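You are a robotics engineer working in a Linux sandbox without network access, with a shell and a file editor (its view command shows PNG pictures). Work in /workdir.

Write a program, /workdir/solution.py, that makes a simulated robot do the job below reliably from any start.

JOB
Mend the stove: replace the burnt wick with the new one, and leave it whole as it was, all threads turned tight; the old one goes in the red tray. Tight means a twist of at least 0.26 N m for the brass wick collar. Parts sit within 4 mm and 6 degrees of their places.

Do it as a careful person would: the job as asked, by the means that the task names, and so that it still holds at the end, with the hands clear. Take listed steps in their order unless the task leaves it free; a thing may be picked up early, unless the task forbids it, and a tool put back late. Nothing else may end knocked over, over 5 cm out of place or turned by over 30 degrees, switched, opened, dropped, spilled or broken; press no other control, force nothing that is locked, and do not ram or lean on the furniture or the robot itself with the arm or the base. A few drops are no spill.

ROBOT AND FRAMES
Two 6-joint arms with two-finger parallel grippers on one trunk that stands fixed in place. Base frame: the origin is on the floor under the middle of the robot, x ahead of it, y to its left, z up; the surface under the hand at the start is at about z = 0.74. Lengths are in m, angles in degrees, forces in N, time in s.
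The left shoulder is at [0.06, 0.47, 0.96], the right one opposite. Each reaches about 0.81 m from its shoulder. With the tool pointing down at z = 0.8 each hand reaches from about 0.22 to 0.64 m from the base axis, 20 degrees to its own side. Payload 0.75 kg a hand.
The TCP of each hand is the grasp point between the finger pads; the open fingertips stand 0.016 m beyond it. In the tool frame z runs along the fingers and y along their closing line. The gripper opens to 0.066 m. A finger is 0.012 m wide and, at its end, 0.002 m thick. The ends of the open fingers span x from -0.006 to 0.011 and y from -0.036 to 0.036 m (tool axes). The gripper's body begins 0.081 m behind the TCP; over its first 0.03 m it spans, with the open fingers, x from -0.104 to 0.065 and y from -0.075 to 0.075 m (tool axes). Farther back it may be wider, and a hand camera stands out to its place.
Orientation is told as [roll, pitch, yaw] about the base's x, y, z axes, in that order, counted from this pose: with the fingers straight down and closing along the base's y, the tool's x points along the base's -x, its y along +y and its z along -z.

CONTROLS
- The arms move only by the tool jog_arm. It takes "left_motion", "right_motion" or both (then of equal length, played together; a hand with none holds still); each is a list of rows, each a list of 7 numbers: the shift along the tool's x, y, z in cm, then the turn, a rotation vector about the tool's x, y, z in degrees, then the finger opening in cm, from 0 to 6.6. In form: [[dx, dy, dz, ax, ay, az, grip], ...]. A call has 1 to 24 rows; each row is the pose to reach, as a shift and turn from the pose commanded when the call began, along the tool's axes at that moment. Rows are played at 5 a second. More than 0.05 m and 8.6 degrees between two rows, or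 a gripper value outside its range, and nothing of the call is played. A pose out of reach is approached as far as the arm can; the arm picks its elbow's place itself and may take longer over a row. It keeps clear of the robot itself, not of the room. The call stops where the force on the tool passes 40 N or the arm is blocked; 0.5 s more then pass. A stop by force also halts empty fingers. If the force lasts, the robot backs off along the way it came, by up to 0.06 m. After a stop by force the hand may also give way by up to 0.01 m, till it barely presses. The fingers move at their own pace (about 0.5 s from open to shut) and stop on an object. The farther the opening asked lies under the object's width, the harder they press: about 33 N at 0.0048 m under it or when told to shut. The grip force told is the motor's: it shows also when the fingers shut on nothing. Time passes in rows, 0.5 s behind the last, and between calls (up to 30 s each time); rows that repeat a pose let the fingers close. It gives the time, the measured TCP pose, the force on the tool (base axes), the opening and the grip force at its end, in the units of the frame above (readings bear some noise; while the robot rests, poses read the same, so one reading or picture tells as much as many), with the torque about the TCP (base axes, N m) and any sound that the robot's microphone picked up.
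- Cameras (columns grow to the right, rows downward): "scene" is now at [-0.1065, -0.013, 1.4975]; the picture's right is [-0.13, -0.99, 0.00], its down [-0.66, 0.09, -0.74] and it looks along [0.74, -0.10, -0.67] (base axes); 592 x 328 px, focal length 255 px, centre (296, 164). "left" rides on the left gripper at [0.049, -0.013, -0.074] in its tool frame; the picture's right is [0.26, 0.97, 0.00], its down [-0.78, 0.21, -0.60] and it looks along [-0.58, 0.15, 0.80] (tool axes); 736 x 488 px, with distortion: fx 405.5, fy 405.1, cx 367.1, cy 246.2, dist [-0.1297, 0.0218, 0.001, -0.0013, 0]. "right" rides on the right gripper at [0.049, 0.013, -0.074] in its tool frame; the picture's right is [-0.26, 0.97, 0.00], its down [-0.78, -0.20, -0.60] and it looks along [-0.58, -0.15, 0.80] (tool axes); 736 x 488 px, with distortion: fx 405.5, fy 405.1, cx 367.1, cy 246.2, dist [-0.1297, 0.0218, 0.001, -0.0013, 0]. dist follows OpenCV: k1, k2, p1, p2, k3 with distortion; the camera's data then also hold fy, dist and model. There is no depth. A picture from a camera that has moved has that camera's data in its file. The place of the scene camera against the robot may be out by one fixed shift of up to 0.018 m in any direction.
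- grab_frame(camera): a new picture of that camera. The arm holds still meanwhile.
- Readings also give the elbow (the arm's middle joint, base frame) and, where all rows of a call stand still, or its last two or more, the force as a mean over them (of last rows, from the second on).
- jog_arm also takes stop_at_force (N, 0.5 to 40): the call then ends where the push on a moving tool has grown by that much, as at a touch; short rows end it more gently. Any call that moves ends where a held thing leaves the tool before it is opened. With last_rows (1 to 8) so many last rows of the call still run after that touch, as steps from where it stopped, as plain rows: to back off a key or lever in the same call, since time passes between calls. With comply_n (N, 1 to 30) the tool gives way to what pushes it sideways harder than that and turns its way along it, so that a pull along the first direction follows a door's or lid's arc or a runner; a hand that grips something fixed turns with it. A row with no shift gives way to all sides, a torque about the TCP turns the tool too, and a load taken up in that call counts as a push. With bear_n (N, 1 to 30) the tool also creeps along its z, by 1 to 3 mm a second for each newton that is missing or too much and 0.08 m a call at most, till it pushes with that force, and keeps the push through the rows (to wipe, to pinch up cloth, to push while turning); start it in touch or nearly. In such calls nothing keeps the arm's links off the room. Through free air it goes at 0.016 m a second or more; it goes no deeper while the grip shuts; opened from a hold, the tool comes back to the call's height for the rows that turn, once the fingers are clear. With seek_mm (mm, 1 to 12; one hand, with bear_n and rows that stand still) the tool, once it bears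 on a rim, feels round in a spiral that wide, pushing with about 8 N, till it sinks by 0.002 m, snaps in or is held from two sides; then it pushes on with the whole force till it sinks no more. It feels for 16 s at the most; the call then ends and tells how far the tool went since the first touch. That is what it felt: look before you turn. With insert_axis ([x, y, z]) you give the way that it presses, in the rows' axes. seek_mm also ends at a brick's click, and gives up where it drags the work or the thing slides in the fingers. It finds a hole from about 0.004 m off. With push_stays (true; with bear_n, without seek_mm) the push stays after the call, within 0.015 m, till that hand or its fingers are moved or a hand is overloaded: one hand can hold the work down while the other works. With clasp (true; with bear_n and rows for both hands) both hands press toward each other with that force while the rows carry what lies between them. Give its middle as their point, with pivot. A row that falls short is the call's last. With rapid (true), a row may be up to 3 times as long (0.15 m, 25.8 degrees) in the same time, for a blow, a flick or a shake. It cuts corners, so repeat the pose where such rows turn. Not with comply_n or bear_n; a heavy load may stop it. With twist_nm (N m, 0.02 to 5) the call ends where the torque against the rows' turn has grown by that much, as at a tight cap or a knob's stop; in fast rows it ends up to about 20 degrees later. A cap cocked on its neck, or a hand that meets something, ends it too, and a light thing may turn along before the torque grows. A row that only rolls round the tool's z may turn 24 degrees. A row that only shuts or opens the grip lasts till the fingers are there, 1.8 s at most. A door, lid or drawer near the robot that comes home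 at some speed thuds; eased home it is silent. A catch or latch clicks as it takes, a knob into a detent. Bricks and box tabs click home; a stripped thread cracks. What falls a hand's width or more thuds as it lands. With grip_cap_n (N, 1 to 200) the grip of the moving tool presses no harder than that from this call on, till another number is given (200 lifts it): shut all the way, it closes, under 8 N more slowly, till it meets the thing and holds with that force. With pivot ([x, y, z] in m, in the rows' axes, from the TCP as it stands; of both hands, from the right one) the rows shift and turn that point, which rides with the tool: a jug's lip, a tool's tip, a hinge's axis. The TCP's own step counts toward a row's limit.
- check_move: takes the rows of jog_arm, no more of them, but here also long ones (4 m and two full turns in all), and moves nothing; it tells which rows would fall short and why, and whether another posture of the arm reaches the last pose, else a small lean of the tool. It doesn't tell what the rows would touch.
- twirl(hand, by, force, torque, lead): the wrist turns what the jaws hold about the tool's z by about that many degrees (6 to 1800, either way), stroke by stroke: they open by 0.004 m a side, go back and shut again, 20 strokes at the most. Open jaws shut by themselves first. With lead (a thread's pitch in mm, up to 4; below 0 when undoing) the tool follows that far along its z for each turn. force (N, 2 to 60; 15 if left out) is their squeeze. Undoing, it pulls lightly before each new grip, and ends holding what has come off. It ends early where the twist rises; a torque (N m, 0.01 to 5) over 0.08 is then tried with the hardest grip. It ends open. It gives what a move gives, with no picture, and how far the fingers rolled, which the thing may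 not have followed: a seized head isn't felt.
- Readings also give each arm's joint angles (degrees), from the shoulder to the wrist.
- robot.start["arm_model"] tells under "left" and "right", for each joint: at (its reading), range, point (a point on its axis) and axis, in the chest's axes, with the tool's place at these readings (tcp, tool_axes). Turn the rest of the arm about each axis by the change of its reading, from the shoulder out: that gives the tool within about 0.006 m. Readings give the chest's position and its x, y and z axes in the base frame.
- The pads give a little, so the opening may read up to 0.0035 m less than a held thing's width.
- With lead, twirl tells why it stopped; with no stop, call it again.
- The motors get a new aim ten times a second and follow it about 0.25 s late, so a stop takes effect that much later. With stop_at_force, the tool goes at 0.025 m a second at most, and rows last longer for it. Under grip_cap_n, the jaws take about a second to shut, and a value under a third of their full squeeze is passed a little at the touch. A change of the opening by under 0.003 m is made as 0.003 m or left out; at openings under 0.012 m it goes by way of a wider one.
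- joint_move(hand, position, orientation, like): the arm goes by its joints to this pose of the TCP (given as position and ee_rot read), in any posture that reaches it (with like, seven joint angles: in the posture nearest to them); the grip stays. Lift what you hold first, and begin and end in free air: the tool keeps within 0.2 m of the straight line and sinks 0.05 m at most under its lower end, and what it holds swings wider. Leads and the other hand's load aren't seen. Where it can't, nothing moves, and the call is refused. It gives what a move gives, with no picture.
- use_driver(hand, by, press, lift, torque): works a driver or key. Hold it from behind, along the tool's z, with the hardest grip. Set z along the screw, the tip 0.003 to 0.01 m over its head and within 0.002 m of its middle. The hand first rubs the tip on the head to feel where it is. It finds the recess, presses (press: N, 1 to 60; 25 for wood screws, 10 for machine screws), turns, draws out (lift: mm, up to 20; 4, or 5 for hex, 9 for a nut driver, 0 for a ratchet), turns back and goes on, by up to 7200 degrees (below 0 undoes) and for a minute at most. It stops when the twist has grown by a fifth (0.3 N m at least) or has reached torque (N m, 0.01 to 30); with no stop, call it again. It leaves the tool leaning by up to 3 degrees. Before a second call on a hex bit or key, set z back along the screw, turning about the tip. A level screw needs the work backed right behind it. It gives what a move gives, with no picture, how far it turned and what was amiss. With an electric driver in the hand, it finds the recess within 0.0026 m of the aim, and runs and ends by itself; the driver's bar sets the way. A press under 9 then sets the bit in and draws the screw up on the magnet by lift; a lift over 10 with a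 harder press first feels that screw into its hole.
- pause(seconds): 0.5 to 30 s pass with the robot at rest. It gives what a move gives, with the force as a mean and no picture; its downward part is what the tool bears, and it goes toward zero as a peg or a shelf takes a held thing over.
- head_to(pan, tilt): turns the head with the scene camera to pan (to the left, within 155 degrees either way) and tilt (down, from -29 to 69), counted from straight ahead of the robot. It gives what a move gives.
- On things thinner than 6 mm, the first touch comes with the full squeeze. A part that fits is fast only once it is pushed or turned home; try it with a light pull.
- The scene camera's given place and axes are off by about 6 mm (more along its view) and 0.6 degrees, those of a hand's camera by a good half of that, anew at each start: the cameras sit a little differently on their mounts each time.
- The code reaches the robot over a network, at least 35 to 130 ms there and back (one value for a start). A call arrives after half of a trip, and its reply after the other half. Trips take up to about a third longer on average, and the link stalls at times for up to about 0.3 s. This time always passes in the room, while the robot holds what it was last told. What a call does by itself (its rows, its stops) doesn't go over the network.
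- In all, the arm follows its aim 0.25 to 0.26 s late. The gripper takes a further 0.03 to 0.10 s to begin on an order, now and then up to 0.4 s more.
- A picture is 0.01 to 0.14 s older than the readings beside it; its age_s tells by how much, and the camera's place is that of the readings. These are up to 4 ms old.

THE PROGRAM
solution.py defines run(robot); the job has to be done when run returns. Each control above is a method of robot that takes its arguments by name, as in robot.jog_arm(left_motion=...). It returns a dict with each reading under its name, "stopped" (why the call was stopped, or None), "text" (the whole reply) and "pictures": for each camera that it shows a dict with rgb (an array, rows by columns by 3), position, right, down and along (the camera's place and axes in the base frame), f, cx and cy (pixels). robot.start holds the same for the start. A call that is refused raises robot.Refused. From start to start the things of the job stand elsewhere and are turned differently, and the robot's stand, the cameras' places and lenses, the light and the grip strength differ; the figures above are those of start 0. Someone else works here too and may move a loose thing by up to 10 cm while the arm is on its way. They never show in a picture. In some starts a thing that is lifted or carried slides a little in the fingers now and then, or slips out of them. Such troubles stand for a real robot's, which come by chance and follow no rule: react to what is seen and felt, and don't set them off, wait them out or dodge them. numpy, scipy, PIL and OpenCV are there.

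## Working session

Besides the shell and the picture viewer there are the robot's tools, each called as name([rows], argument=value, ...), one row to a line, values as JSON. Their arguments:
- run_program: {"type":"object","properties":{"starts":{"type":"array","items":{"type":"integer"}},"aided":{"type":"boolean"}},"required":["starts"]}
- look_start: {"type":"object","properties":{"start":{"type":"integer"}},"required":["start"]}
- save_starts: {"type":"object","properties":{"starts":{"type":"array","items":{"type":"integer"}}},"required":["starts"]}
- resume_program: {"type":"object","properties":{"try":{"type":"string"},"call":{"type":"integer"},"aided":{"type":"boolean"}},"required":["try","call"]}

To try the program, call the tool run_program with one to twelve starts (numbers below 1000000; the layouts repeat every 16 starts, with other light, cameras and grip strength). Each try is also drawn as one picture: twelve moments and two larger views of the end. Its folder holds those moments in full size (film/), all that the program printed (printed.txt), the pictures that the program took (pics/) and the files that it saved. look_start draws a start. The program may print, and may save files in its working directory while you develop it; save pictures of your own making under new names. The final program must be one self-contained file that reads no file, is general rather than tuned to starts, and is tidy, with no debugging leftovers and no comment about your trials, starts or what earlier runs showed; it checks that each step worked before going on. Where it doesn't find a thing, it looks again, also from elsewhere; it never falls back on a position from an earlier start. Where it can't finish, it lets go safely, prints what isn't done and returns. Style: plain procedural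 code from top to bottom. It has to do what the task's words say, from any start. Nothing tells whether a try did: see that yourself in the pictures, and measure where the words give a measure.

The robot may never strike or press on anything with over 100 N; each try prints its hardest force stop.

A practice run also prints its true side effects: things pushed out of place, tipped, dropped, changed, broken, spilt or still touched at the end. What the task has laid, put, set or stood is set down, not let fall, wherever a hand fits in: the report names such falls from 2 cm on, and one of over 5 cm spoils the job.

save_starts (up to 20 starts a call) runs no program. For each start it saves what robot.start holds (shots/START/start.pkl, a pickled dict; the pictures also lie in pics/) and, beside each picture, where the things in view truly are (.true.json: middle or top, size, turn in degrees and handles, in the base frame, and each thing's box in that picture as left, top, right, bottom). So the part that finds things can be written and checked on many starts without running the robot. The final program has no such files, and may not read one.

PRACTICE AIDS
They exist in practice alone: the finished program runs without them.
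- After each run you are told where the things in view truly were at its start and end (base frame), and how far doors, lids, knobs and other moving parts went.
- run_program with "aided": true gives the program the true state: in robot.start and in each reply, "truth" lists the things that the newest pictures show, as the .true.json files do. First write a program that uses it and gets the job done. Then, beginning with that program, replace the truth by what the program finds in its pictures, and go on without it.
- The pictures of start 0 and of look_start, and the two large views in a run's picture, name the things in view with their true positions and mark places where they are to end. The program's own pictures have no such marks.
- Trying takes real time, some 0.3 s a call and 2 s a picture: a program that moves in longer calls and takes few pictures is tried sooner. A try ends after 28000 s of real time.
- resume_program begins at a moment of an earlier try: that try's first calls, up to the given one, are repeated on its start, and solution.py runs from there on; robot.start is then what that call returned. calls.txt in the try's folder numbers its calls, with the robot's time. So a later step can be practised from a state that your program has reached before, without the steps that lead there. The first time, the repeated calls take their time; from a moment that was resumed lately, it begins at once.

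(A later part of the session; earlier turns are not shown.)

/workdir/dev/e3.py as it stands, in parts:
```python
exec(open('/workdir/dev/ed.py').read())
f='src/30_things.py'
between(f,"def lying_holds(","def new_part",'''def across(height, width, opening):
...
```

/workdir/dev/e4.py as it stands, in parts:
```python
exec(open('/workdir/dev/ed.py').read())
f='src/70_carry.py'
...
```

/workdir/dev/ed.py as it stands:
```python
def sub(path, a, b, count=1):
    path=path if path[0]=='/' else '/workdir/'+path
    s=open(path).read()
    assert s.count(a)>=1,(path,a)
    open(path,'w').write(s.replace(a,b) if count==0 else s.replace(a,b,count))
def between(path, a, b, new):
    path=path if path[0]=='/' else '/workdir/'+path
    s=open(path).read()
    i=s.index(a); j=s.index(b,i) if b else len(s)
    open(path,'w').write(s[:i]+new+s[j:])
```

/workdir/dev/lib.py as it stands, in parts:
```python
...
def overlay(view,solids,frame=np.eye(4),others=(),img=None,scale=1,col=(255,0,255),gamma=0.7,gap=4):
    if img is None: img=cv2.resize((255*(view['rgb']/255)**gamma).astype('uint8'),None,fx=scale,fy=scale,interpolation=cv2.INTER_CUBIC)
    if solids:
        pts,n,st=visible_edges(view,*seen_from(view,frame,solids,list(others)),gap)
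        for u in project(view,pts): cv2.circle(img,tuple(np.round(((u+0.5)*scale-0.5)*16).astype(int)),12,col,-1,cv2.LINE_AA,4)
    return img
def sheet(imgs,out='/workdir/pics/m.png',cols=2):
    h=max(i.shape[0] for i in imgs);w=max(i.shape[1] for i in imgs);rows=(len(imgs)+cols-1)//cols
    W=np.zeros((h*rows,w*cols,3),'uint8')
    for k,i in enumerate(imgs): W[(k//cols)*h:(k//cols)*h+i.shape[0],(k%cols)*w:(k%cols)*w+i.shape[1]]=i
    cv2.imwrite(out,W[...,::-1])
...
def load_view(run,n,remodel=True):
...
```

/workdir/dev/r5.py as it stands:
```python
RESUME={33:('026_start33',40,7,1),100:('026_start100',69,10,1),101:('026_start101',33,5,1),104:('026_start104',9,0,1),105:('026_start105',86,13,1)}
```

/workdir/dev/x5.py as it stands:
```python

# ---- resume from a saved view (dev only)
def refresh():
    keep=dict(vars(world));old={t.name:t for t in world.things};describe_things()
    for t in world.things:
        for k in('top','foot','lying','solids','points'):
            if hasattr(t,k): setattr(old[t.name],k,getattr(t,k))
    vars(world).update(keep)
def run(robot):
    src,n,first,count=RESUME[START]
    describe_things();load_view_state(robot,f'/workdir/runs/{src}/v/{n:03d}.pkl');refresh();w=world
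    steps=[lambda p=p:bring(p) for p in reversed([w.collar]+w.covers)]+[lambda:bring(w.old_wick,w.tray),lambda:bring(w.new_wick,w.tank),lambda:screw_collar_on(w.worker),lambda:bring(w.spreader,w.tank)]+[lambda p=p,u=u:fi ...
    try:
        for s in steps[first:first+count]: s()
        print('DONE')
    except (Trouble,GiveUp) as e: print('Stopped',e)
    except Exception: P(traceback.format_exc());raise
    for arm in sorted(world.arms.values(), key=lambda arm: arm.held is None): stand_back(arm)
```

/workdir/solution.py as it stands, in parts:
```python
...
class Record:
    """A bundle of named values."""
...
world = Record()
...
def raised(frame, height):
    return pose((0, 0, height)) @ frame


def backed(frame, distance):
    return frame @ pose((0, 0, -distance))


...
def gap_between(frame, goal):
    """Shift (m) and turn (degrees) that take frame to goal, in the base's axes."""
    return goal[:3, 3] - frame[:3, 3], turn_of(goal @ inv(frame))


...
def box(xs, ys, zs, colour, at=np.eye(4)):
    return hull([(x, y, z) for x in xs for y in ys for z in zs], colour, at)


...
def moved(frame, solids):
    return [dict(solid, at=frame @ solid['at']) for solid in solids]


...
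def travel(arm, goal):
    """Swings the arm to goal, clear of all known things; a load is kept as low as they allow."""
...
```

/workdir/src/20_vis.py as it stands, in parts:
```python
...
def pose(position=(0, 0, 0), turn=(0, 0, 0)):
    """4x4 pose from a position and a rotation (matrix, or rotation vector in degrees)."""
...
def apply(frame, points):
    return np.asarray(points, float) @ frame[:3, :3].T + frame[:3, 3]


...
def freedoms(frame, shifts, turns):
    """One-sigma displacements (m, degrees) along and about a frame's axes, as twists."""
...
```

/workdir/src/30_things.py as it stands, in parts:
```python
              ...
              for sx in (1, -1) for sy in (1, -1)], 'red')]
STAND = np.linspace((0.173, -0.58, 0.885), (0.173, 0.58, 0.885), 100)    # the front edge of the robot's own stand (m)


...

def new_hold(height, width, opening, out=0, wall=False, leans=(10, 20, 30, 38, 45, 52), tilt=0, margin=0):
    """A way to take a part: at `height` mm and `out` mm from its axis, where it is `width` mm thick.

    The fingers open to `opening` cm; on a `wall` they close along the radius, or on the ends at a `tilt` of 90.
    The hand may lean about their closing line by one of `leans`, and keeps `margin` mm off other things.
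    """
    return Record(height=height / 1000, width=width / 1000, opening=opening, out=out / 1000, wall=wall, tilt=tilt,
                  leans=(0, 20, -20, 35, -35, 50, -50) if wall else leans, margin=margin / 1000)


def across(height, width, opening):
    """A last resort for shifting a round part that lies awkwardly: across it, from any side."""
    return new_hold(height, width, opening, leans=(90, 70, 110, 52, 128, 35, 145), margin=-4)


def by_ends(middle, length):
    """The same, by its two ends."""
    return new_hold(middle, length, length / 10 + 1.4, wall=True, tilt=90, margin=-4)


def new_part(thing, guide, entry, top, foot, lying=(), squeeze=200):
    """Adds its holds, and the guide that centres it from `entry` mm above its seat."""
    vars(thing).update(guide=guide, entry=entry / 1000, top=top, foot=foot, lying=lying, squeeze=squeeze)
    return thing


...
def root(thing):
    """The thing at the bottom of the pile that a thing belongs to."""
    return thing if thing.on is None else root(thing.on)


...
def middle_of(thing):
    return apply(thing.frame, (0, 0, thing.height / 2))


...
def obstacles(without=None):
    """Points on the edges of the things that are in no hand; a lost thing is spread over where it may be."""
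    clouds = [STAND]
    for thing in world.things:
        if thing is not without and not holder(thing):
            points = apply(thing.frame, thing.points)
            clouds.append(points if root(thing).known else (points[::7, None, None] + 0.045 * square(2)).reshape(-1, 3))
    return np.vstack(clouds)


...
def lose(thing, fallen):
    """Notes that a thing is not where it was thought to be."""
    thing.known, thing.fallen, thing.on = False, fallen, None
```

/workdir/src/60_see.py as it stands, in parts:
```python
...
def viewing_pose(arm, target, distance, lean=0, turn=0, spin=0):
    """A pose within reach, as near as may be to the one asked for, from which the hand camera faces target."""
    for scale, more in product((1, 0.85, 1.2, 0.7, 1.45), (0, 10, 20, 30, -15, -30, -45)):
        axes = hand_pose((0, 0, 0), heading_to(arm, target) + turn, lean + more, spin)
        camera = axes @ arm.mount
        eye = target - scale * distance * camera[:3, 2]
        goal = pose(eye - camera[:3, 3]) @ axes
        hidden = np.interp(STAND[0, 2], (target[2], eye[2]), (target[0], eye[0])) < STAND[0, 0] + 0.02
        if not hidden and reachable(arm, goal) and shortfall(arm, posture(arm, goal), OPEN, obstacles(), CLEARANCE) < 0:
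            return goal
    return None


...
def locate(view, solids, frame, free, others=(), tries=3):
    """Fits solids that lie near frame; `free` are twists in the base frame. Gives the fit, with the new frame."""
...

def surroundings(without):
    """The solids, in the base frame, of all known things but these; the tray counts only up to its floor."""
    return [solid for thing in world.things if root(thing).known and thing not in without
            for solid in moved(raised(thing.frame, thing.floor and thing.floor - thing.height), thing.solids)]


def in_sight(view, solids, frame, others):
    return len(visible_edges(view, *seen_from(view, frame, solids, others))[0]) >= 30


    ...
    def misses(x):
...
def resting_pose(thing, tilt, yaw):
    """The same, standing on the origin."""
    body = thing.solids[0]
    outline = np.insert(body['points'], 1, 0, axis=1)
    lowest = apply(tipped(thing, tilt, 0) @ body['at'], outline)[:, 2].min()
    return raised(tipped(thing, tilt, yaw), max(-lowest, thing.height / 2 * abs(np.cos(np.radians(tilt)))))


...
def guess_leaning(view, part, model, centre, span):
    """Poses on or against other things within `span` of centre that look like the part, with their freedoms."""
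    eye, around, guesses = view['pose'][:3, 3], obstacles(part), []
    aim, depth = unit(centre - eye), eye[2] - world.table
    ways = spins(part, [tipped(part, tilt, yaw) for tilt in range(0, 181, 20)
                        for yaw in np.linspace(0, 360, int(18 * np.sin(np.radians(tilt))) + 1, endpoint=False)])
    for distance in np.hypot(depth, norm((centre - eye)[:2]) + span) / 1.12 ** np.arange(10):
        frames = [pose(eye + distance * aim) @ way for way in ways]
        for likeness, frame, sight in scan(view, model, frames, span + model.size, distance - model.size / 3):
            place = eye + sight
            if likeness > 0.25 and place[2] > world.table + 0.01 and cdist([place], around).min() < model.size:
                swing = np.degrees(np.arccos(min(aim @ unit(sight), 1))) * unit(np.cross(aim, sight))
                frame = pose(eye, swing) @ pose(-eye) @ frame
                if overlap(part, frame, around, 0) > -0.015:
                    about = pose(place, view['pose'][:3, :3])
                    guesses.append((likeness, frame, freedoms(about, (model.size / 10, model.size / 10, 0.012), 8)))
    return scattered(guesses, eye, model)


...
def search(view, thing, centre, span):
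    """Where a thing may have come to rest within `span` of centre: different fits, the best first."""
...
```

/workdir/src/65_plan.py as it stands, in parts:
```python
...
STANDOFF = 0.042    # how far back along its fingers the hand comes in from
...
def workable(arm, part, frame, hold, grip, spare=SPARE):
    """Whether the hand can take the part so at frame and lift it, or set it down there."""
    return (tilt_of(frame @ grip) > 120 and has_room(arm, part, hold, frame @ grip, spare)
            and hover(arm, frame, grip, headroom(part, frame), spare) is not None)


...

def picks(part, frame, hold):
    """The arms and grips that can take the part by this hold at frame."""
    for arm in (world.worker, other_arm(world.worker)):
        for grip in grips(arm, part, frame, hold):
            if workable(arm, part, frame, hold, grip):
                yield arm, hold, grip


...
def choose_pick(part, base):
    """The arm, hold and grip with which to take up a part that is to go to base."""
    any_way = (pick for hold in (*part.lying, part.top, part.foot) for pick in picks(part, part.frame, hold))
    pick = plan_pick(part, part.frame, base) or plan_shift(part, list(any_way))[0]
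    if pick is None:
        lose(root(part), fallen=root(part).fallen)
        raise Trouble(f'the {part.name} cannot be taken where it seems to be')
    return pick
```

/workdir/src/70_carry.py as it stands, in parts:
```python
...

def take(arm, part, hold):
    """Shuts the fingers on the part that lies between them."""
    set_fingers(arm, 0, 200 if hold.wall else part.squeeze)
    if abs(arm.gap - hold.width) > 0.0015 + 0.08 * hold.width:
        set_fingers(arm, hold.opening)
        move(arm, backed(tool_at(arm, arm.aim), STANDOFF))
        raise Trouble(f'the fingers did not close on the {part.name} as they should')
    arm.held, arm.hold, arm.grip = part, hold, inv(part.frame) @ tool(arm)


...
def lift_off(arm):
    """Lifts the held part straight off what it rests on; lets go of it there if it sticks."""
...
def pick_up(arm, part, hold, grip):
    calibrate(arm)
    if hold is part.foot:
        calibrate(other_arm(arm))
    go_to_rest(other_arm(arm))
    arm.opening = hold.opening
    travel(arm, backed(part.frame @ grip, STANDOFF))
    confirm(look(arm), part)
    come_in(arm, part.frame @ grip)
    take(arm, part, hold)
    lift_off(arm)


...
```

View /workdir/pics/m.png

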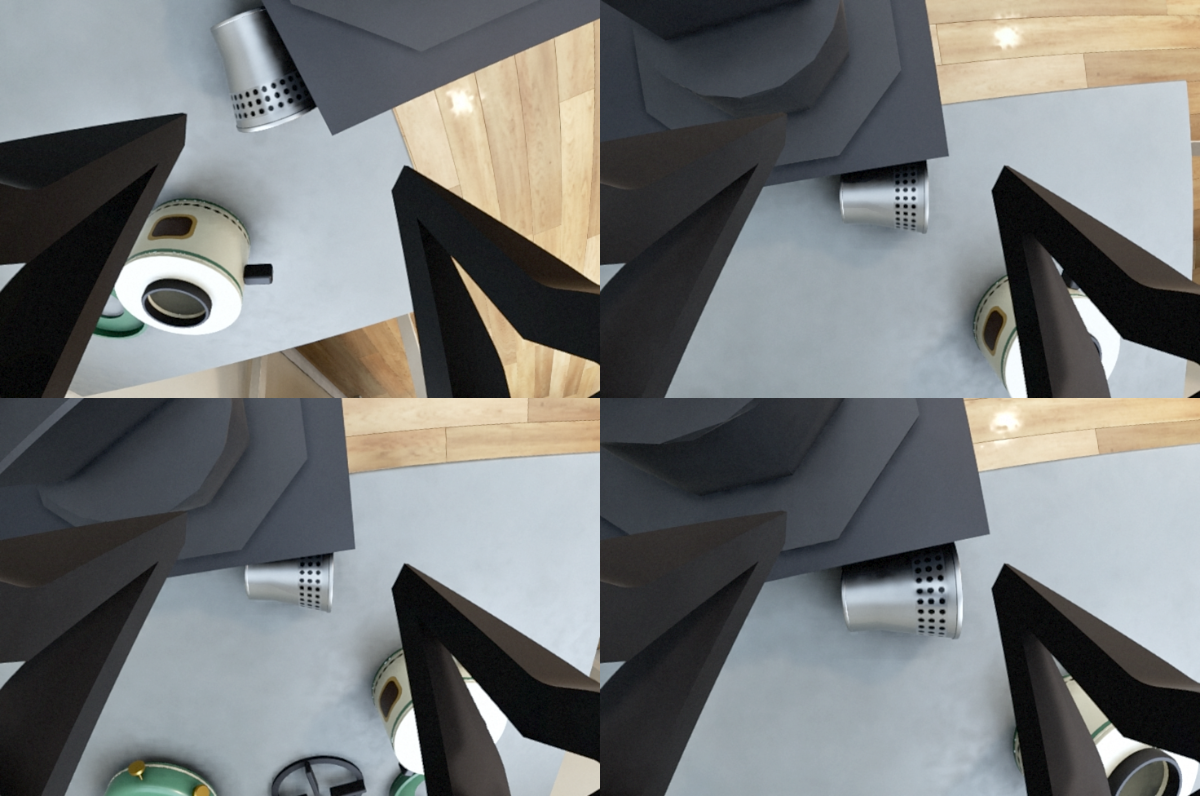

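```bash
cd /workdir; cp -r src src_031; cat > /tmp/e.py <<'EOF'
exec(open('/workdir/dev/ed.py').read())
import re
for f in ('30_things','60_see','65_plan'):
    p=f'/workdir/src/{f}.py';s=open(p).read()
    s=s.replace('STAND[0, 0]','STAND_FRONT').replace('STAND[0, 2]','STAND_TOP');open(p,'w').write(s)
T='/workdir/src/30_things.py'
sub(T,"""STAND = np.linspace((0.173, -0.58, 0.885), (0.173, 0.58, 0.885), 100)    # the front edge of the robot's own stand (m)
""","""
# The robot's own stand, in the base frame.
STAND_FRONT, STAND_TOP = 0.173, 0.885
STAND = [box((-150, 1000 * STAND_FRONT), (-580, 580), (600, 1000 * STAND_TOP), 'unknown')]
STAND_EDGE = np.linspace((STAND_FRONT, -0.58, STAND_TOP), (STAND_FRONT, 0.58, STAND_TOP), 100)
""")
sub(T,"clouds = [STAND]","clouds = [STAND_EDGE]")
between(T,"def new_hold(","def across(",'''def new_hold(height, width, opening, out=0, wall=False, leans=(10, 20, 30, 38, 45, 52), tilt=0, margin=0, play=0.08):
    """A way to take a part: at `height` mm and `out` mm from its axis, where it is `width` mm thick, within `play`.

    The fingers open to `opening` cm; on a `wall` they close along the radius, or on the ends at a `tilt` of 90.
    The hand may lean about their closing line by one of `leans`, and keeps `margin` mm off other things.
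    """
    return Record(height=height / 1000, width=width / 1000, opening=opening, out=out / 1000, wall=wall, tilt=tilt,
                  leans=(0, 20, -20, 35, -35, 50, -50) if wall else leans, margin=margin / 1000, play=play)


''')
sub(T,'"""The same, by its two ends."""','"""The same, by its two ends, where the fingertips may sink into its bore."""')
sub(T,"wall=True, tilt=90, margin=-4)","wall=True, tilt=90, margin=-4, play=0.25)")
sub(T,"lying=lying, squeeze=squeeze)","lying=lying, squeeze=squeeze, misses=[])")
S='/workdir/src/60_see.py'
between(S,"def surroundings(","def in_sight(",'''def surroundings(without):
    """The solids, in the base frame, of all known things but these; the tray counts only up to its floor."""
    return STAND + [solid for thing in world.things if root(thing).known and thing not in without
                    for solid in moved(raised(thing.frame, thing.floor and thing.floor - thing.height), thing.solids)]


''')
sub(S,"eye, around, guesses = view['pose'][:3, 3], obstacles(part), []","eye, around, guesses = view['pose'][:3, 3], obstacles(part)[len(STAND_EDGE):], []")
P='/workdir/src/65_plan.py'
sub(P,'''def picks(part, frame, hold):''','''def has_failed(part, goal):
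    """Whether taking the part at about this tool pose has twice come to nothing."""
    gaps = (gap_between(miss, goal) for miss in part.misses)
    return sum(norm(shift) < 0.015 and norm(turn) < 18 for shift, turn in gaps) > 1


def picks(part, frame, hold):''')
sub(P,"            if workable(arm, part, frame, hold, grip):\n                yield","            if not has_failed(part, frame @ grip) and workable(arm, part, frame, hold, grip):\n                yield")
sub(P,"    if pick is None:\n        lose(","    if pick is None:\n        part.misses.clear()\n        lose(")
C='/workdir/src/70_carry.py'
sub(C,"0.0015 + 0.08 * hold.width","0.0015 + hold.play * hold.width")
sub(C,"    arm.opening = hold.opening\n    travel(arm, backed(part.frame @ grip, STANDOFF))","    arm.opening = hold.opening\n    part.misses.append(part.frame @ grip)\n    travel(arm, backed(part.frame @ grip, STANDOFF))")
sub(C,"    take(arm, part, hold)\n    lift_off(arm)\n","    take(arm, part, hold)\n    lift_off(arm)\n    part.misses.clear()\n")
s=open(C).read().rstrip('\n')+'\n\n\n';open(C,'w').write(s)
EOF
python /tmp/e.py; grep -n 'STAND\b\|STAND_' src/*.py | cut -c1-170; sed -i "s/for k in('top','foot','lying','solids','points')/for k in('top','foot','lying','solids','points','misses')/" dev/x5.py; cat dev/lib.py | head -40; bash dev/mk.sh dev/r5.py dev/x5.py; python -c "import ast;ast.parse(open('solution.py').read())"
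```

```text
src/30_things.py:38:STAND_FRONT, STAND_TOP = 0.173, 0.885
src/30_things.py:39:STAND = [box((-150, 1000 * STAND_FRONT), (-580, 580), (600, 1000 * STAND_TOP), 'unknown')]
src/30_things.py:40:STAND_EDGE = np.linspace((STAND_FRONT, -0.58, STAND_TOP), (STAND_FRONT, 0.58, STAND_TOP), 100)
src/30_things.py:151:    clouds = [STAND_EDGE]
src/60_see.py:44:        hidden = np.interp(STAND_TOP, (target[2], eye[2]), (target[0], eye[0])) < STAND_FRONT + 0.02
src/60_see.py:78:    return STAND + [solid for thing in world.things if root(thing).known and thing not in without
src/60_see.py:287:    return STAND_FRONT < place[0] < world.far_edge
src/60_see.py:376:    eye, around, guesses = view['pose'][:3, 3], obstacles(part)[len(STAND_EDGE):], []
src/60_see.py:512:    places = [np.array([ahead, y + aside, 0]) for ahead in np.linspace(STAND_FRONT + 0.07, x + 0.03, 3)
src/65_plan.py:14:    good = (x - radius > STAND_FRONT + 0.077) & (x + radius < stove[0] + 0.03 + 0.35 * aside) & (aside + radius < 0.63)
import glob,pickle,time,sys,json
for _f in sorted(glob.glob('/workdir/src/[1-8]*.py')): exec(compile(open(_f).read(),_f,'exec'))
np.set_printoptions(precision=4,suppress=True,linewidth=170)
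def overlay(view,solids,frame=np.eye(4),others=(),img=None,scale=1,col=(255,0,255),gamma=0.7,gap=4):
    if img is None: img=cv2.resize((255*(view['rgb']/255)**gamma).astype('uint8'),None,fx=scale,fy=scale,interpolation=cv2.INTER_CUBIC)
    if solids:
        pts,n,st=visible_edges(view,*seen_from(view,frame,solids,list(others)),gap)
        for u in project(view,pts): cv2.circle(img,tuple(np.round(((u+0.5)*scale-0.5)*16).astype(int)),12,col,-1,cv2.LINE_AA,4)
    return img
def sheet(imgs,out='/workdir/pics/m.png',cols=2):
    h=max(i.shape[0] for i in imgs);w=max(i.shape[1] for i in imgs);rows=(len(imgs)+cols-1)//cols
    W=np.zeros((h*rows,w*cols,3),'uint8')
    for k,i in enumerate(imgs): W[(k//cols)*h:(k//cols)*h+i.shape[0],(k%cols)*w:(k%cols)*w+i.shape[1]]=i
    cv2.imwrite(out,W[...,::-1])
def fmt(T): return f"{(T[:3,3]*1000).round(1)} {turn_of(T).round(1)}"
import io,types
class _U(pickle.Unpickler):
    def find_class(s,m,n): return Record if n=='Record' else super().find_class(m,n)
def load_view(run,n,remodel=True):
    d=pickle.load(open(f'/workdir/runs/{run}/v/{n:03d}.pkl','rb'))
    describe_things();fresh={t.name:t for t in world.things}
    vars(world).update(_U(io.BytesIO(d['world'])).load())
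    if remodel:
        for t in world.things:
            for k in('solids','points','period','top','foot','lying'):
                if hasattr(fresh[t.name],k) and (k in('solids','points','period') or not hasattr(t,k)): setattr(t,k,getattr(fresh[t.name],k))
        for a in world.arms.values():
            if hasattr(a,'chain'): a.links=a.chain
    v=prepare(d['pic']);v.update(pose=d['pose'],cover=d['cover'],truth=d['truth'],hand=d['hand'],call=d['call']);return v
```

resume_program(try="026_start101", call=184, aided=true)

```text
start 101: the program ran to its end; ended at 635 s after 87 calls; force stops 0; side effects: none; picture: runs/032_start101/film.png
truly, at the start (base frame, m): new wick middle [0.387, 0.225, 0.763], turned 14.0 degrees; flame spreader middle [0.55, 0.3, 0.86], turned -90.0 degrees; burner cone middle [0.55, 0.3, 0.844], turned -90.0 degrees; stove chimney middle [0.55, 0.3, 0.85], turned -90.0 degrees; stove top plate middle [0.55, 0.3, 0.902], turned -90.0 degrees; iron pan rest middle [0.55, 0.3, 0.913], turned -90.0 degrees; stove scrap top [0.547, 0.028, 0.744], turned 112.0 degrees; red tray middle [0.547, 0.028, 0.755], turned 112.0 degrees; paraffin stove tank middle [0.538, 0.301, 0.799], turned -90.0 degrees
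truly, at the end (base frame, m): new wick middle [0.382, 0.216, 0.763], turned 18.0 degrees; flame spreader middle [0.39, 0.392, 0.76], turned -82.0 degrees; burner cone middle [0.35, 0.561, 0.781], turned -60.0 degrees; stove chimney middle [0.419, 0.742, 0.794], turned -26.0 degrees; stove top plate middle [0.578, 0.562, 0.75], turned -55.0 degrees; iron pan rest middle [0.33, 0.078, 0.754], turned -101.0 degrees; brass wick collar middle [0.278, -0.036, 0.765], turned 6.0 degrees; burnt wick middle [0.549, 0.299, 0.838], turned -88.0 degrees; stove scrap top [0.547, 0.028, 0.744], turned 112.0 degrees; paraffin stove tank middle [0.538, 0.301, 0.799], turned -91.0 degrees
DONE
```

resume_program(try="026_start100", call=393, aided=true)

```text
start 100: the program ran to its end; ended at 1284 s after 115 calls; force stops 0; side effects: stove cone is still touched; picture: runs/033_start100/film.png
truly, at the start (base frame, m): new wick middle [0.459, 0.044, 0.763], turned -76.0 degrees; flame spreader middle [0.55, 0.3, 0.86], turned -90.0 degrees; burner cone middle [0.55, 0.3, 0.844], turned -90.0 degrees; stove chimney middle [0.55, 0.3, 0.85], turned -90.0 degrees; stove top plate middle [0.55, 0.3, 0.902], turned -90.0 degrees; iron pan rest middle [0.55, 0.3, 0.913], turned -90.0 degrees; stove scrap top [0.604, -0.051, 0.744], turned -88.0 degrees; red tray middle [0.604, -0.051, 0.755], turned -88.0 degrees
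truly, at the end (base frame, m): flame spreader middle [0.549, 0.298, 0.86], turned -89.0 degrees; burner cone middle [0.208, 0.548, 0.774], turned -6.0 degrees; stove chimney middle [0.403, 0.702, 0.794], turned -25.0 degrees; stove top plate middle [0.631, 0.738, 0.75], turned -28.0 degrees; iron pan rest middle [0.579, 0.54, 0.754], turned -37.0 degrees; brass wick collar middle [0.548, 0.299, 0.829], turned -61.0 degrees; burnt wick middle [0.605, -0.049, 0.767], turned -128.0 degrees; stove scrap top [0.607, -0.049, 0.744], turned -88.0 degrees; paraffin stove tank middle [0.537, 0.301, 0.799], turned -93.0 degrees
Stopped the burner cone is nowhere to be found
```

```bash
cd /workdir; sed -e 's/  */ /g' runs/033_start100/dbg.txt | cut -c1-250 | grep -A7 -E 'travel\(left,.\) -> calls . p=\[ ?1[0-9][0-9]' | head -60
```

```text
 travel(left,.) -> calls 1 p=[ 150.3 326.8 1011.9] err=[-0.4 0.2 -2. ] 0.8deg F=[0.1, 1.1, -1.8] Tz=-0.05 gap=66.1 q6=16.3
 look 93 left call 446
 observe(.,tank,.,.,.) -> True sh 0.61 n 51 moved [ 2.2 0.5 -0. ] [ 0.1 -0. 0. ] at [551.5 295.7 740.5] tilt 0.1 yaw -261.2 
 search(.,burner cone,.,0.16) -> []
 inspect(burner cone,.,0.16,0.34) -> False
 inspect(burner cone,.,0.16,0.34) [call 446 t 1050 real 298]
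 travel(left,.) -> calls 1 p=[ 166.1 166. 1011.6] err=[-0.6 0.2 -2.3] 0.5deg F=[-0.6, 0.1, -1.1] Tz=-0.03 gap=66.1 q6=12.0
 look 94 left call 448
 observe(.,tank,.,.,.) -> True sh 0.63 n 50 moved [2.7 1.7 0.3] [-0. 0. 0.] at [551.9 296.8 740.9] tilt 0.0 yaw -261.2 
 search(.,burner cone,.,0.16) -> []
 inspect(burner cone,.,0.16,0.34) -> False
 inspect(burner cone,.,0.16,0.34) [call 448 t 1058 real 310]
 travel(left,.) -> calls 1 p=[ 157. 436.5 1013.2] err=[-1.2 -0.4 -0.7] 0.7deg F=[-0.7, -1.0, -1.4] Tz=0.05 gap=66.1 q6=20.6
 look 95 left call 450
 observe(.,tank,.,.,.) -> True sh 0.46 n 30 moved [-0.2 -0.1 -0.3] [-0.1 -0. -0. ] at [549. 294.9 740.3] tilt 0.1 yaw -261.2 
 search(.,burner cone,.,0.16) -> ['sh 0.48 li 0.40 n 30 [374. 643. 797.] tilt 48 yaw -158']
 travel(left,.) -> calls 1 p=[247.1 633. 961.7] err=[-1.2 -0.6 0.4] 0.2deg F=[-0.1, -0.7, -0.4] Tz=0.02 gap=66.1 q6=-60.0
 look 96 left call 452
 triangulate(burner cone,.,.,.) -> sh 0.47 0.01 ev -7 [351. 622. 824.] tilt 48
 inspect(burner cone,.,0.16,0.34) -> False
--
 travel(left,.) -> calls 1 p=[177.4 540.2 984.5] err=[0.6 1.1 1.4] 0.2deg F=[2.1, 0.0, 0.6] Tz=0.03 gap=66.1 q6=19.6
 look 106 left call 479
 observe(.,tank,.,.,.) -> None 
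 search(.,burner cone,.,0.16) -> []
 inspect(burner cone,.,0.16,0.34) -> False
 inspect(burner cone,.,0.16,0.34) [call 479 t 1173 real 481]
 travel(left,.) -> calls 1 p=[ 357.8 499.4 1048.7] err=[-2.4 -0.6 -1.3] 0.2deg F=[-0.1, -0.9, -0.8] Tz=-0.02 gap=66.1 q6=-2.5
 travel(right,.) -> calls 1 p=[ 419.8 -294.2 981.6] err=[-1.6 -0.4 -1.6] 0.6deg F=[-2.9, -1.0, -0.8] Tz=-0.02 gap=66.1 q6=5.6
```

```bash
cd /workdir; export OMP_NUM_THREADS=1 OPENBLAS_NUM_THREADS=1; cat > dev/t72.py <<'EOF'
exec(open('/workdir/dev/lib.py').read())
ims=[]
for run,n in (('033_start100',95),('033_start100',106),('031_start100',128),('031_start100',110)):
    v=load_view(run,n);c=world.cone
    tr=[x for k,x in v['truth'].items() if 'cone' in k and 'centre' in x]
    print(n,tr and tr[0])
    f=pose((0.208,0.548,0.74))@resting_pose(c,98,90);f[:2,3]+=(0.208,0.548)-apply(f,(0,0,c.height/2))[:2]
    best=None
    for yaw in (84,264):
        f=pose((0.208,0.548,0.74))@resting_pose(c,98,yaw)
        r=locate(v,c.solids,f,freedoms(pose(middle_of(c)*0+(0.208,0.548,0.774)),0.006,5),surroundings([c]));print(yaw,r['share'],r['count'],apply(r['frame'],(0,0,c.height/2)))
        if best is None or r['share']>best['share']: best=r
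    im=overlay(v,c.solids,best['frame'],surroundings([c]))
    im=overlay(v,[dict(STAND[0],colour=np.array([20.,20,20]))],img=im,col=(0,255,0))
    ims.append(im)
    t=time.time();R=search(v,c,np.array([0.243,0.49,0.78]),0.16);print([(round(x['share'],2),round(x['likeness'],2),round(x['count']),(apply(x['frame'],(0,0,.04))*1000).round()) for x in R],time.time()-t)
sheet(ims)
EOF
python dev/t72.py
```

```text
95 {'name': 'burner cone', 'centre': [0.208, 0.548, 0.774], 'size': [0.08, 0.08, 0.083], 'yaw': -6.0, 'tilt': 98, 'foot_top_z': [0.719, 0.83]}
84 0.1460067151284688 6.13228203539569 [0.2056 0.5378 0.7714]
264 0.5187211797161457 22.82373190751041 [0.2068 0.5445 0.7735]
[] 5.571607351303101
106 {'name': 'burner cone', 'centre': [0.208, 0.548, 0.774], 'size': [0.08, 0.08, 0.083], 'yaw': -6.0, 'tilt': 98, 'foot_top_z': [0.719, 0.829]}
84 0.11777355626115113 5.770904256796405 [0.208  0.5374 0.7745]
264 0.2965143655437519 5.633772945331286 [0.2081 0.5472 0.7745]
[] 4.045122146606445
128 {'name': 'burner cone', 'centre': [0.208, 0.548, 0.774], 'size': [0.08, 0.08, 0.083], 'yaw': -6.0, 'tilt': 98, 'foot_top_z': [0.721, 0.827]}
84 0.0831727216660349 9.398517548261944 [0.2112 0.5459 0.7754]
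264 0.2480436046433036 13.146311046095091 [0.2095 0.5461 0.7721]
[] 5.129706621170044
110 {'name': 'burner cone', 'centre': [0.208, 0.548, 0.774], 'size': [0.08, 0.08, 0.083], 'yaw': -6.0, 'tilt': 98, 'foot_top_z': [0.719, 0.829]}
84 0.12722901521400032 7.5065118976260194 [0.2063 0.5479 0.7748]
264 0.389840821481804 8.186657251117884 [0.2068 0.5445 0.7735]
[(np.float64(0.54), np.float32(0.32), 17, array([338., 631., 884.]))] 5.212413787841797
```

View /workdir/pics/m.png

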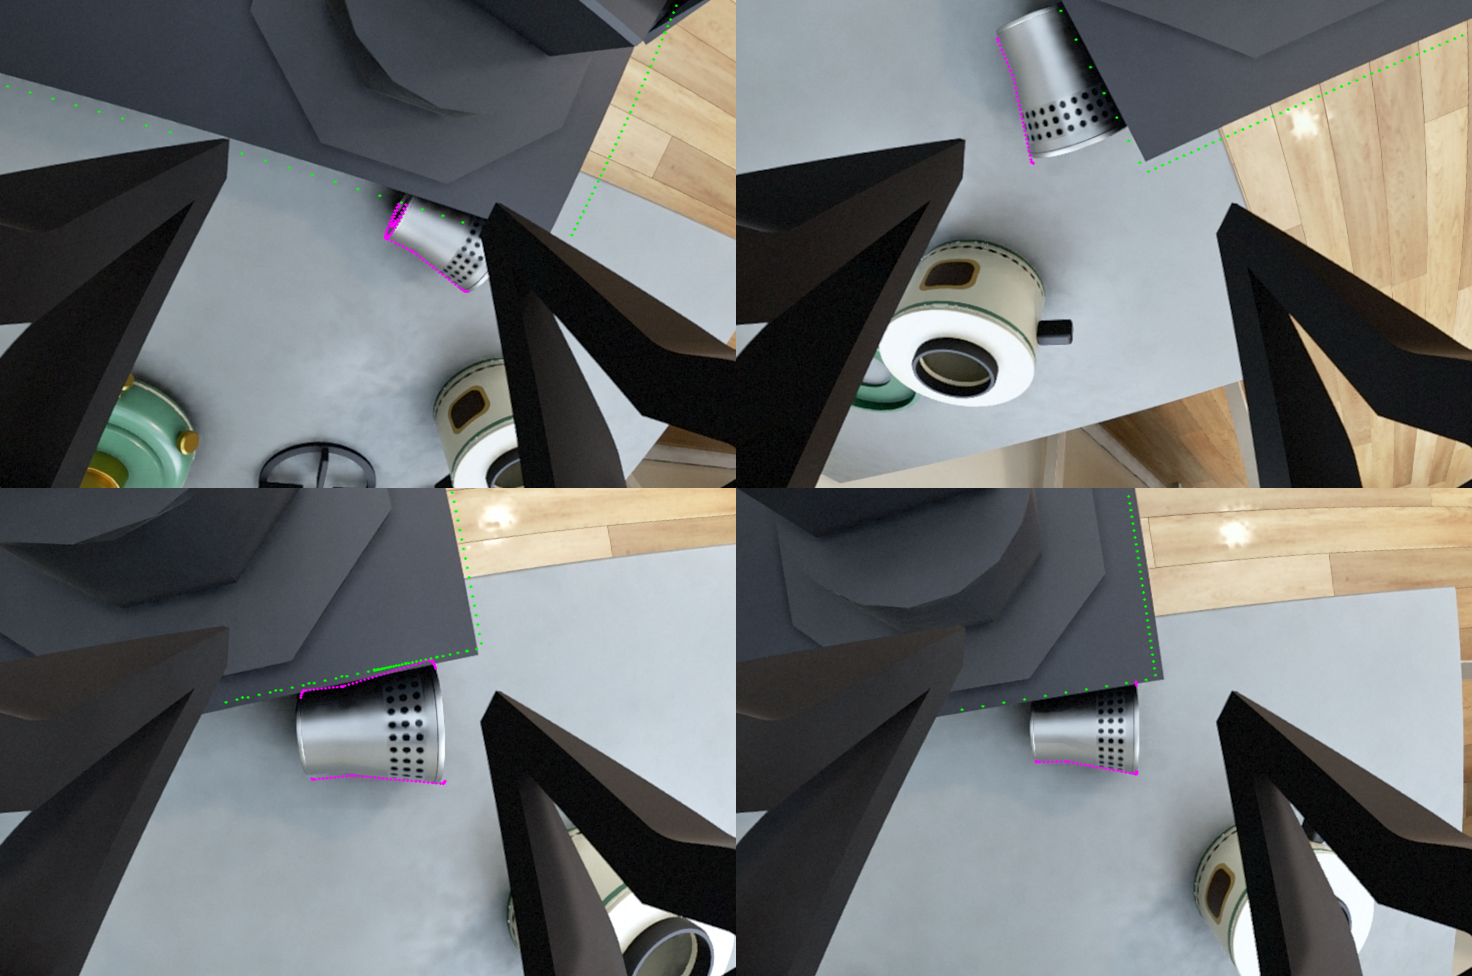

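```bash
cd /workdir; export OMP_NUM_THREADS=1 OPENBLAS_NUM_THREADS=1; cat dev/t68.py; (timeout 550 python dev/t68.py 0 > /tmp/s0.txt 2>&1 &  timeout 550 python dev/t68.py 1 > /tmp/s1.txt 2>&1; wait); cat /tmp/s0.txt /tmp/s1.txt | cut -c1-220
```

```text
# head camera searches with the present code
exec(open('/workdir/dev/lib.py').read())
runs=sorted(glob.glob('/workdir/runs/02[345]_*'))[int(sys.argv[1])::2]
for run in runs:
    run=run.split('/')[-1];line=run
    v=load_view(run,1);w2=load_view(run,8);true={t.name:t.frame[:3,3].copy() for t in world.things};v=load_view(run,1)
    for th in (world.tank,world.tray,world.new_wick):
        R=search(v,th,WORK_AREA,0.75)
        if R:
            e=norm((R[0]['frame'][:3,3]-true[th.name])[:2])*1000
            line+=f" | {e:3.0f} ({R[0]['share']:.2f},{R[0]['likeness']:.2f}) tilt {tilt_of(R[0]['frame']):.1f} "+str([f"{r['share']:.2f},{r['likeness']:.2f}" for r in R[1:] if norm(r['frame'][:3,3]-R[0]['frame'][:3,3])>0.04][:1])
            shift_pile(th,R[0]['frame']);th.known=True
        else: line+=' | none'
    print(line,flush=True)
023_start10 |  30 (0.72,0.57) tilt 0.5 [] |  30 (0.74,0.72) tilt 0.1 [] |  30 (0.65,0.54) tilt 0.1 []
023_start12 |  19 (0.69,0.41) tilt 0.5 [] |  19 (0.74,0.67) tilt 0.0 [] |  19 (0.64,0.61) tilt 0.1 []
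023_start14 |  14 (0.67,0.44) tilt 0.3 [] |  11 (0.90,0.68) tilt 0.2 [] |  15 (0.55,0.67) tilt 0.0 []
023_start4 |  35 (0.74,0.50) tilt 0.5 [] |   1 (0.70,0.74) tilt 0.1 [] |   1 (0.59,0.69) tilt 0.0 ['0.39,0.27']
023_start6 |  18 (0.71,0.47) tilt 0.5 [] |  17 (0.77,0.73) tilt 0.1 [] |  18 (0.54,0.56) tilt 0.0 []
023_start8 |   8 (0.65,0.40) tilt 0.2 [] |  14 (0.80,0.69) tilt 0.1 [] |   5 (0.57,0.67) tilt 0.2 []
024_start16 |  11 (0.70,0.46) tilt 0.2 [] |  13 (0.56,0.74) tilt 0.0 [] |  14 (0.59,0.58) tilt 0.1 []
024_start18 |  19 (0.67,0.43) tilt 0.4 [] |  11 (0.37,0.73) tilt 0.0 [] |  19 (0.55,0.61) tilt 0.1 []
024_start20 |  17 (0.66,0.53) tilt 0.2 [] |  13 (0.47,0.78) tilt 0.1 [] |  19 (0.48,0.68) tilt 0.0 ['0.36,0.38']
024_start22 |   3 (0.65,0.56) tilt 0.2 [] |   3 (0.76,0.75) tilt 0.1 [] |   3 (0.52,0.61) tilt 0.1 []
024_start24 |  13 (0.72,0.53) tilt 0.6 [] |  12 (0.79,0.69) tilt 0.1 [] |   7 (0.60,0.53) tilt 0.1 []
024_start26 |   4 (0.62,0.46) tilt 0.3 [] |   5 (0.74,0.74) tilt 0.1 [] |   4 (0.58,0.68) tilt 0.1 []
025_start28 |  12 (0.64,0.54) tilt 0.6 [] |  14 (0.78,0.69) tilt 0.0 [] |  12 (0.60,0.58) tilt 0.1 []
025_start30 |  25 (0.64,0.41) tilt 0.4 [] |  22 (0.91,0.70) tilt 0.1 [] |  27 (0.52,0.58) tilt 0.1 []
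025_start32 |  21 (0.74,0.42) tilt 0.9 [] |  19 (0.77,0.71) tilt 0.0 [] |  20 (0.66,0.67) tilt 0.0 []
025_start34 |  13 (0.70,0.35) tilt 0.5 [] |  12 (0.72,0.69) tilt 0.1 [] |  17 (0.67,0.57) tilt 0.0 []
025_start36 |   9 (0.63,0.45) tilt 0.2 [] |   9 (0.78,0.77) tilt 0.0 [] |   9 (0.58,0.62) tilt 0.1 []
025_start38 |  12 (0.67,0.53) tilt 0.6 [] |   9 (0.71,0.72) tilt 0.1 [] |  12 (0.59,0.55) tilt 0.1 []
023_start11 |  13 (0.72,0.47) tilt 0.2 [] |  11 (0.84,0.74) tilt 0.2 [] |  10 (0.61,0.60) tilt 0.0 []
023_start13 |   3 (0.59,0.39) tilt 0.1 [] |   8 (0.51,0.68) tilt 0.1 [] |  12 (0.54,0.68) tilt 0.1 []
023_start15 |   6 (0.61,0.52) tilt 0.2 [] |   5 (0.81,0.70) tilt 0.0 [] |   3 (0.50,0.65) tilt 0.1 []
023_start5 |  30 (0.75,0.50) tilt 0.7 [] |  29 (0.76,0.72) tilt 0.1 [] |  25 (0.58,0.65) tilt 0.1 []
023_start7 |  35 (0.71,0.59) tilt 0.8 [] |   1 (0.76,0.71) tilt 0.1 [] |   1 (0.60,0.64) tilt 0.1 []
023_start9 |  15 (0.68,0.37) tilt 0.3 [] |  12 (0.77,0.72) tilt 0.0 [] |  14 (0.57,0.61) tilt 0.1 []
024_start17 |  21 (0.71,0.50) tilt 0.4 [] |  20 (0.79,0.68) tilt 0.2 [] |  24 (0.57,0.65) tilt 0.1 []
024_start19 |  14 (0.67,0.47) tilt 0.2 [] |   9 (0.73,0.73) tilt 0.0 [] |  16 (0.58,0.59) tilt 0.1 ['0.38,0.38']
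024_start21 |   9 (0.68,0.38) tilt 0.5 [] |  12 (0.82,0.68) tilt 0.1 [] |   9 (0.58,0.60) tilt 0.1 []
024_start23 |  19 (0.68,0.57) tilt 0.3 [] |  20 (0.69,0.71) tilt 0.1 [] |  18 (0.52,0.68) tilt 0.0 []
024_start25 |  14 (0.69,0.54) tilt 0.3 [] |  14 (0.64,0.69) tilt 0.1 [] |  15 (0.55,0.71) tilt 0.1 []
024_start27 |  29 (0.70,0.51) tilt 0.4 [] |  22 (0.66,0.74) tilt 0.1 [] |  29 (0.57,0.69) tilt 0.1 []
025_start29 |  25 (0.66,0.39) tilt 0.2 [] |  25 (0.72,0.69) tilt 0.1 [] |  29 (0.56,0.59) tilt 0.1 []
025_start31 |  15 (0.71,0.51) tilt 0.1 [] |  13 (0.78,0.67) tilt 0.1 [] |   8 (0.58,0.62) tilt 0.1 []
025_start33 |   9 (0.68,0.45) tilt 0.1 [] |  10 (0.85,0.69) tilt 0.2 [] |   7 (0.60,0.63) tilt 0.1 []
025_start35 |  21 (0.70,0.53) tilt 0.0 [] |  21 (0.70,0.73) tilt 0.1 [] |  24 (0.64,0.57) tilt 0.1 []
025_start37 |  10 (0.60,0.54) tilt 0.2 [] |  10 (0.83,0.72) tilt 0.1 [] |   7 (0.48,0.64) tilt 0.0 []
025_start39 |   3 (0.69,0.52) tilt 0.1 [] |   2 (0.79,0.71) tilt 0.1 [] |   3 (0.47,0.68) tilt 0.1 []
```

```bash
cd /workdir; export OMP_NUM_THREADS=1 OPENBLAS_NUM_THREADS=1; cat src/*.py > /tmp/all.py; awk 'length>120{print FILENAME": "FNR": "length}' src/*.py; cat > dev/lint.py <<'EOF'
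import ast,re,sys,collections
s=open(sys.argv[1]).read();t=ast.parse(s)
loads=collections.Counter(n.id for n in ast.walk(t) if isinstance(n,ast.Name) and isinstance(n.ctx,ast.Load))
top=set()
for n in t.body:
    if isinstance(n,(ast.FunctionDef,ast.ClassDef)): top.add(n.name)
    elif isinstance(n,ast.Assign): top|={x.id for a in n.targets for x in ast.walk(a) if isinstance(x,ast.Name)}
    elif isinstance(n,(ast.Import,ast.ImportFrom)): top|={(a.asname or a.name) for a in n.names}
print('unused top',[n for n in top if not loads[n]])
import builtins
for f in t.body:
    if isinstance(f,ast.FunctionDef):
        st={n.id for n in ast.walk(f) if isinstance(n,ast.Name) and isinstance(n.ctx,ast.Store)}|{a.arg for n in ast.walk(f) if isinstance(n,ast.arguments) for a in n.args+n.kwonlyargs+[x for x in(n.vararg,n.kwarg) if x]}|{n.name for n in ast.walk(f) if isinstance(n,(ast.FunctionDef,ast.ExceptHandler)) and n is not f and n.name}
        ld={n.id for n in ast.walk(f) if isinstance(n,ast.Name) and isinstance(n.ctx,ast.Load)}
        u=[n for n in st-ld if n!='_'];m=[n for n in ld-st-top if not hasattr(builtins,n)];sh=[n for n in st&top]
        if u or m or sh: print(f.name,'unused',u,'missing',m,'shadows',sh)
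at=collections.Counter(n.attr for n in ast.walk(t) if isinstance(n,ast.Attribute) and isinstance(n.ctx,ast.Load))
print('attrs never read',{n.attr for n in ast.walk(t) if isinstance(n,ast.Attribute) and isinstance(n.ctx,ast.Store) and not at[n.attr]})
L=s.split('\n')
for i,l in enumerate(L):
    if l.startswith(('def ','class ','# ------')) and i>2 and not(L[i-1]=='' and (L[i-2]=='' and L[i-3]!='' or L[i-2].startswith('# ---'))): print('blank lines before',i+1,l[:50])
    if l!=l.rstrip(): print('trailing',i+1)
EOF
python dev/lint.py /tmp/all.py; head -c 1500 dev/sim.py
```

```text
src/20_vis.py: 280: 122
src/65_plan.py: 99: 125
unused top ['run']
hit_turned unused [] missing [] shadows ['root']
edge_points unused [] missing [] shadows ['across']
response unused [] missing [] shadows ['across']
new_hold unused [] missing [] shadows ['play']
extent unused [] missing [] shadows ['across']
locate unused [] missing [] shadows ['spins']
fan unused [] missing [] shadows ['across']
attrs never read set()
blank lines before 363 # ------------------------------------------------
blank lines before 1604 # ------------------------------------------------
"""Kinematic dry run: perfect arm, perception stubbed with the true places."""
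import sys,pickle,os,glob,json,numpy as np
from scipy.spatial.transform import Rotation
s=int(sys.argv[1]);os.makedirs(f'/tmp/mock/{s}',exist_ok=True);os.chdir(f'/tmp/mock/{s}');os.system('rm -rf *.txt s v')
exec(compile(open('/workdir/solution.py').read(),'solution.py','exec'))
start=pickle.load(open(f'/workdir/shots/{s}/start.pkl','rb'))
T={x['name']:x for x in json.load(open(glob.glob(f'/workdir/shots/{s}/**/*scene*.true.json',recursive=True)[0]))['things']}
class Robot:
    class Refused(Exception): pass
    def __init__(s): s.start=start;s.t=0;s.gap={'left':0.066,'right':0.066};s.rows=0
    def __getattr__(s,k):
        def f(**kw):
            r=dict(stopped=None,text='',pictures=start['pictures'])
            for h,a in world.arms.items():
                rows=kw.get(h+'_motion');ang=a.aim.copy()
                if rows:
                    s.t+=0.65+0.2*len(rows);R=np.array([[0]*7]+rows)
                    assert len(rows)<=24
                    for x,y in zip(R,R[1:]):
                        d=(Rotation.from_rotvec(x[3:6],degrees=True).inv()*Rotation.from_rotvec(y[3:6],degrees=True)).magnitude()*57.3
                        assert norm(x[:3]-y[:3])<5 and d<(24 if not y[:5].any() else 8.6),(x,y)
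                    if not R[:,:5].any() and R[:,5].any(): ang[5]-=a.side*R[-1,5]
                    s.gap[h]=a.opening/100 if a.opening else DBG.width
                    if a.held and DBG.floo
```

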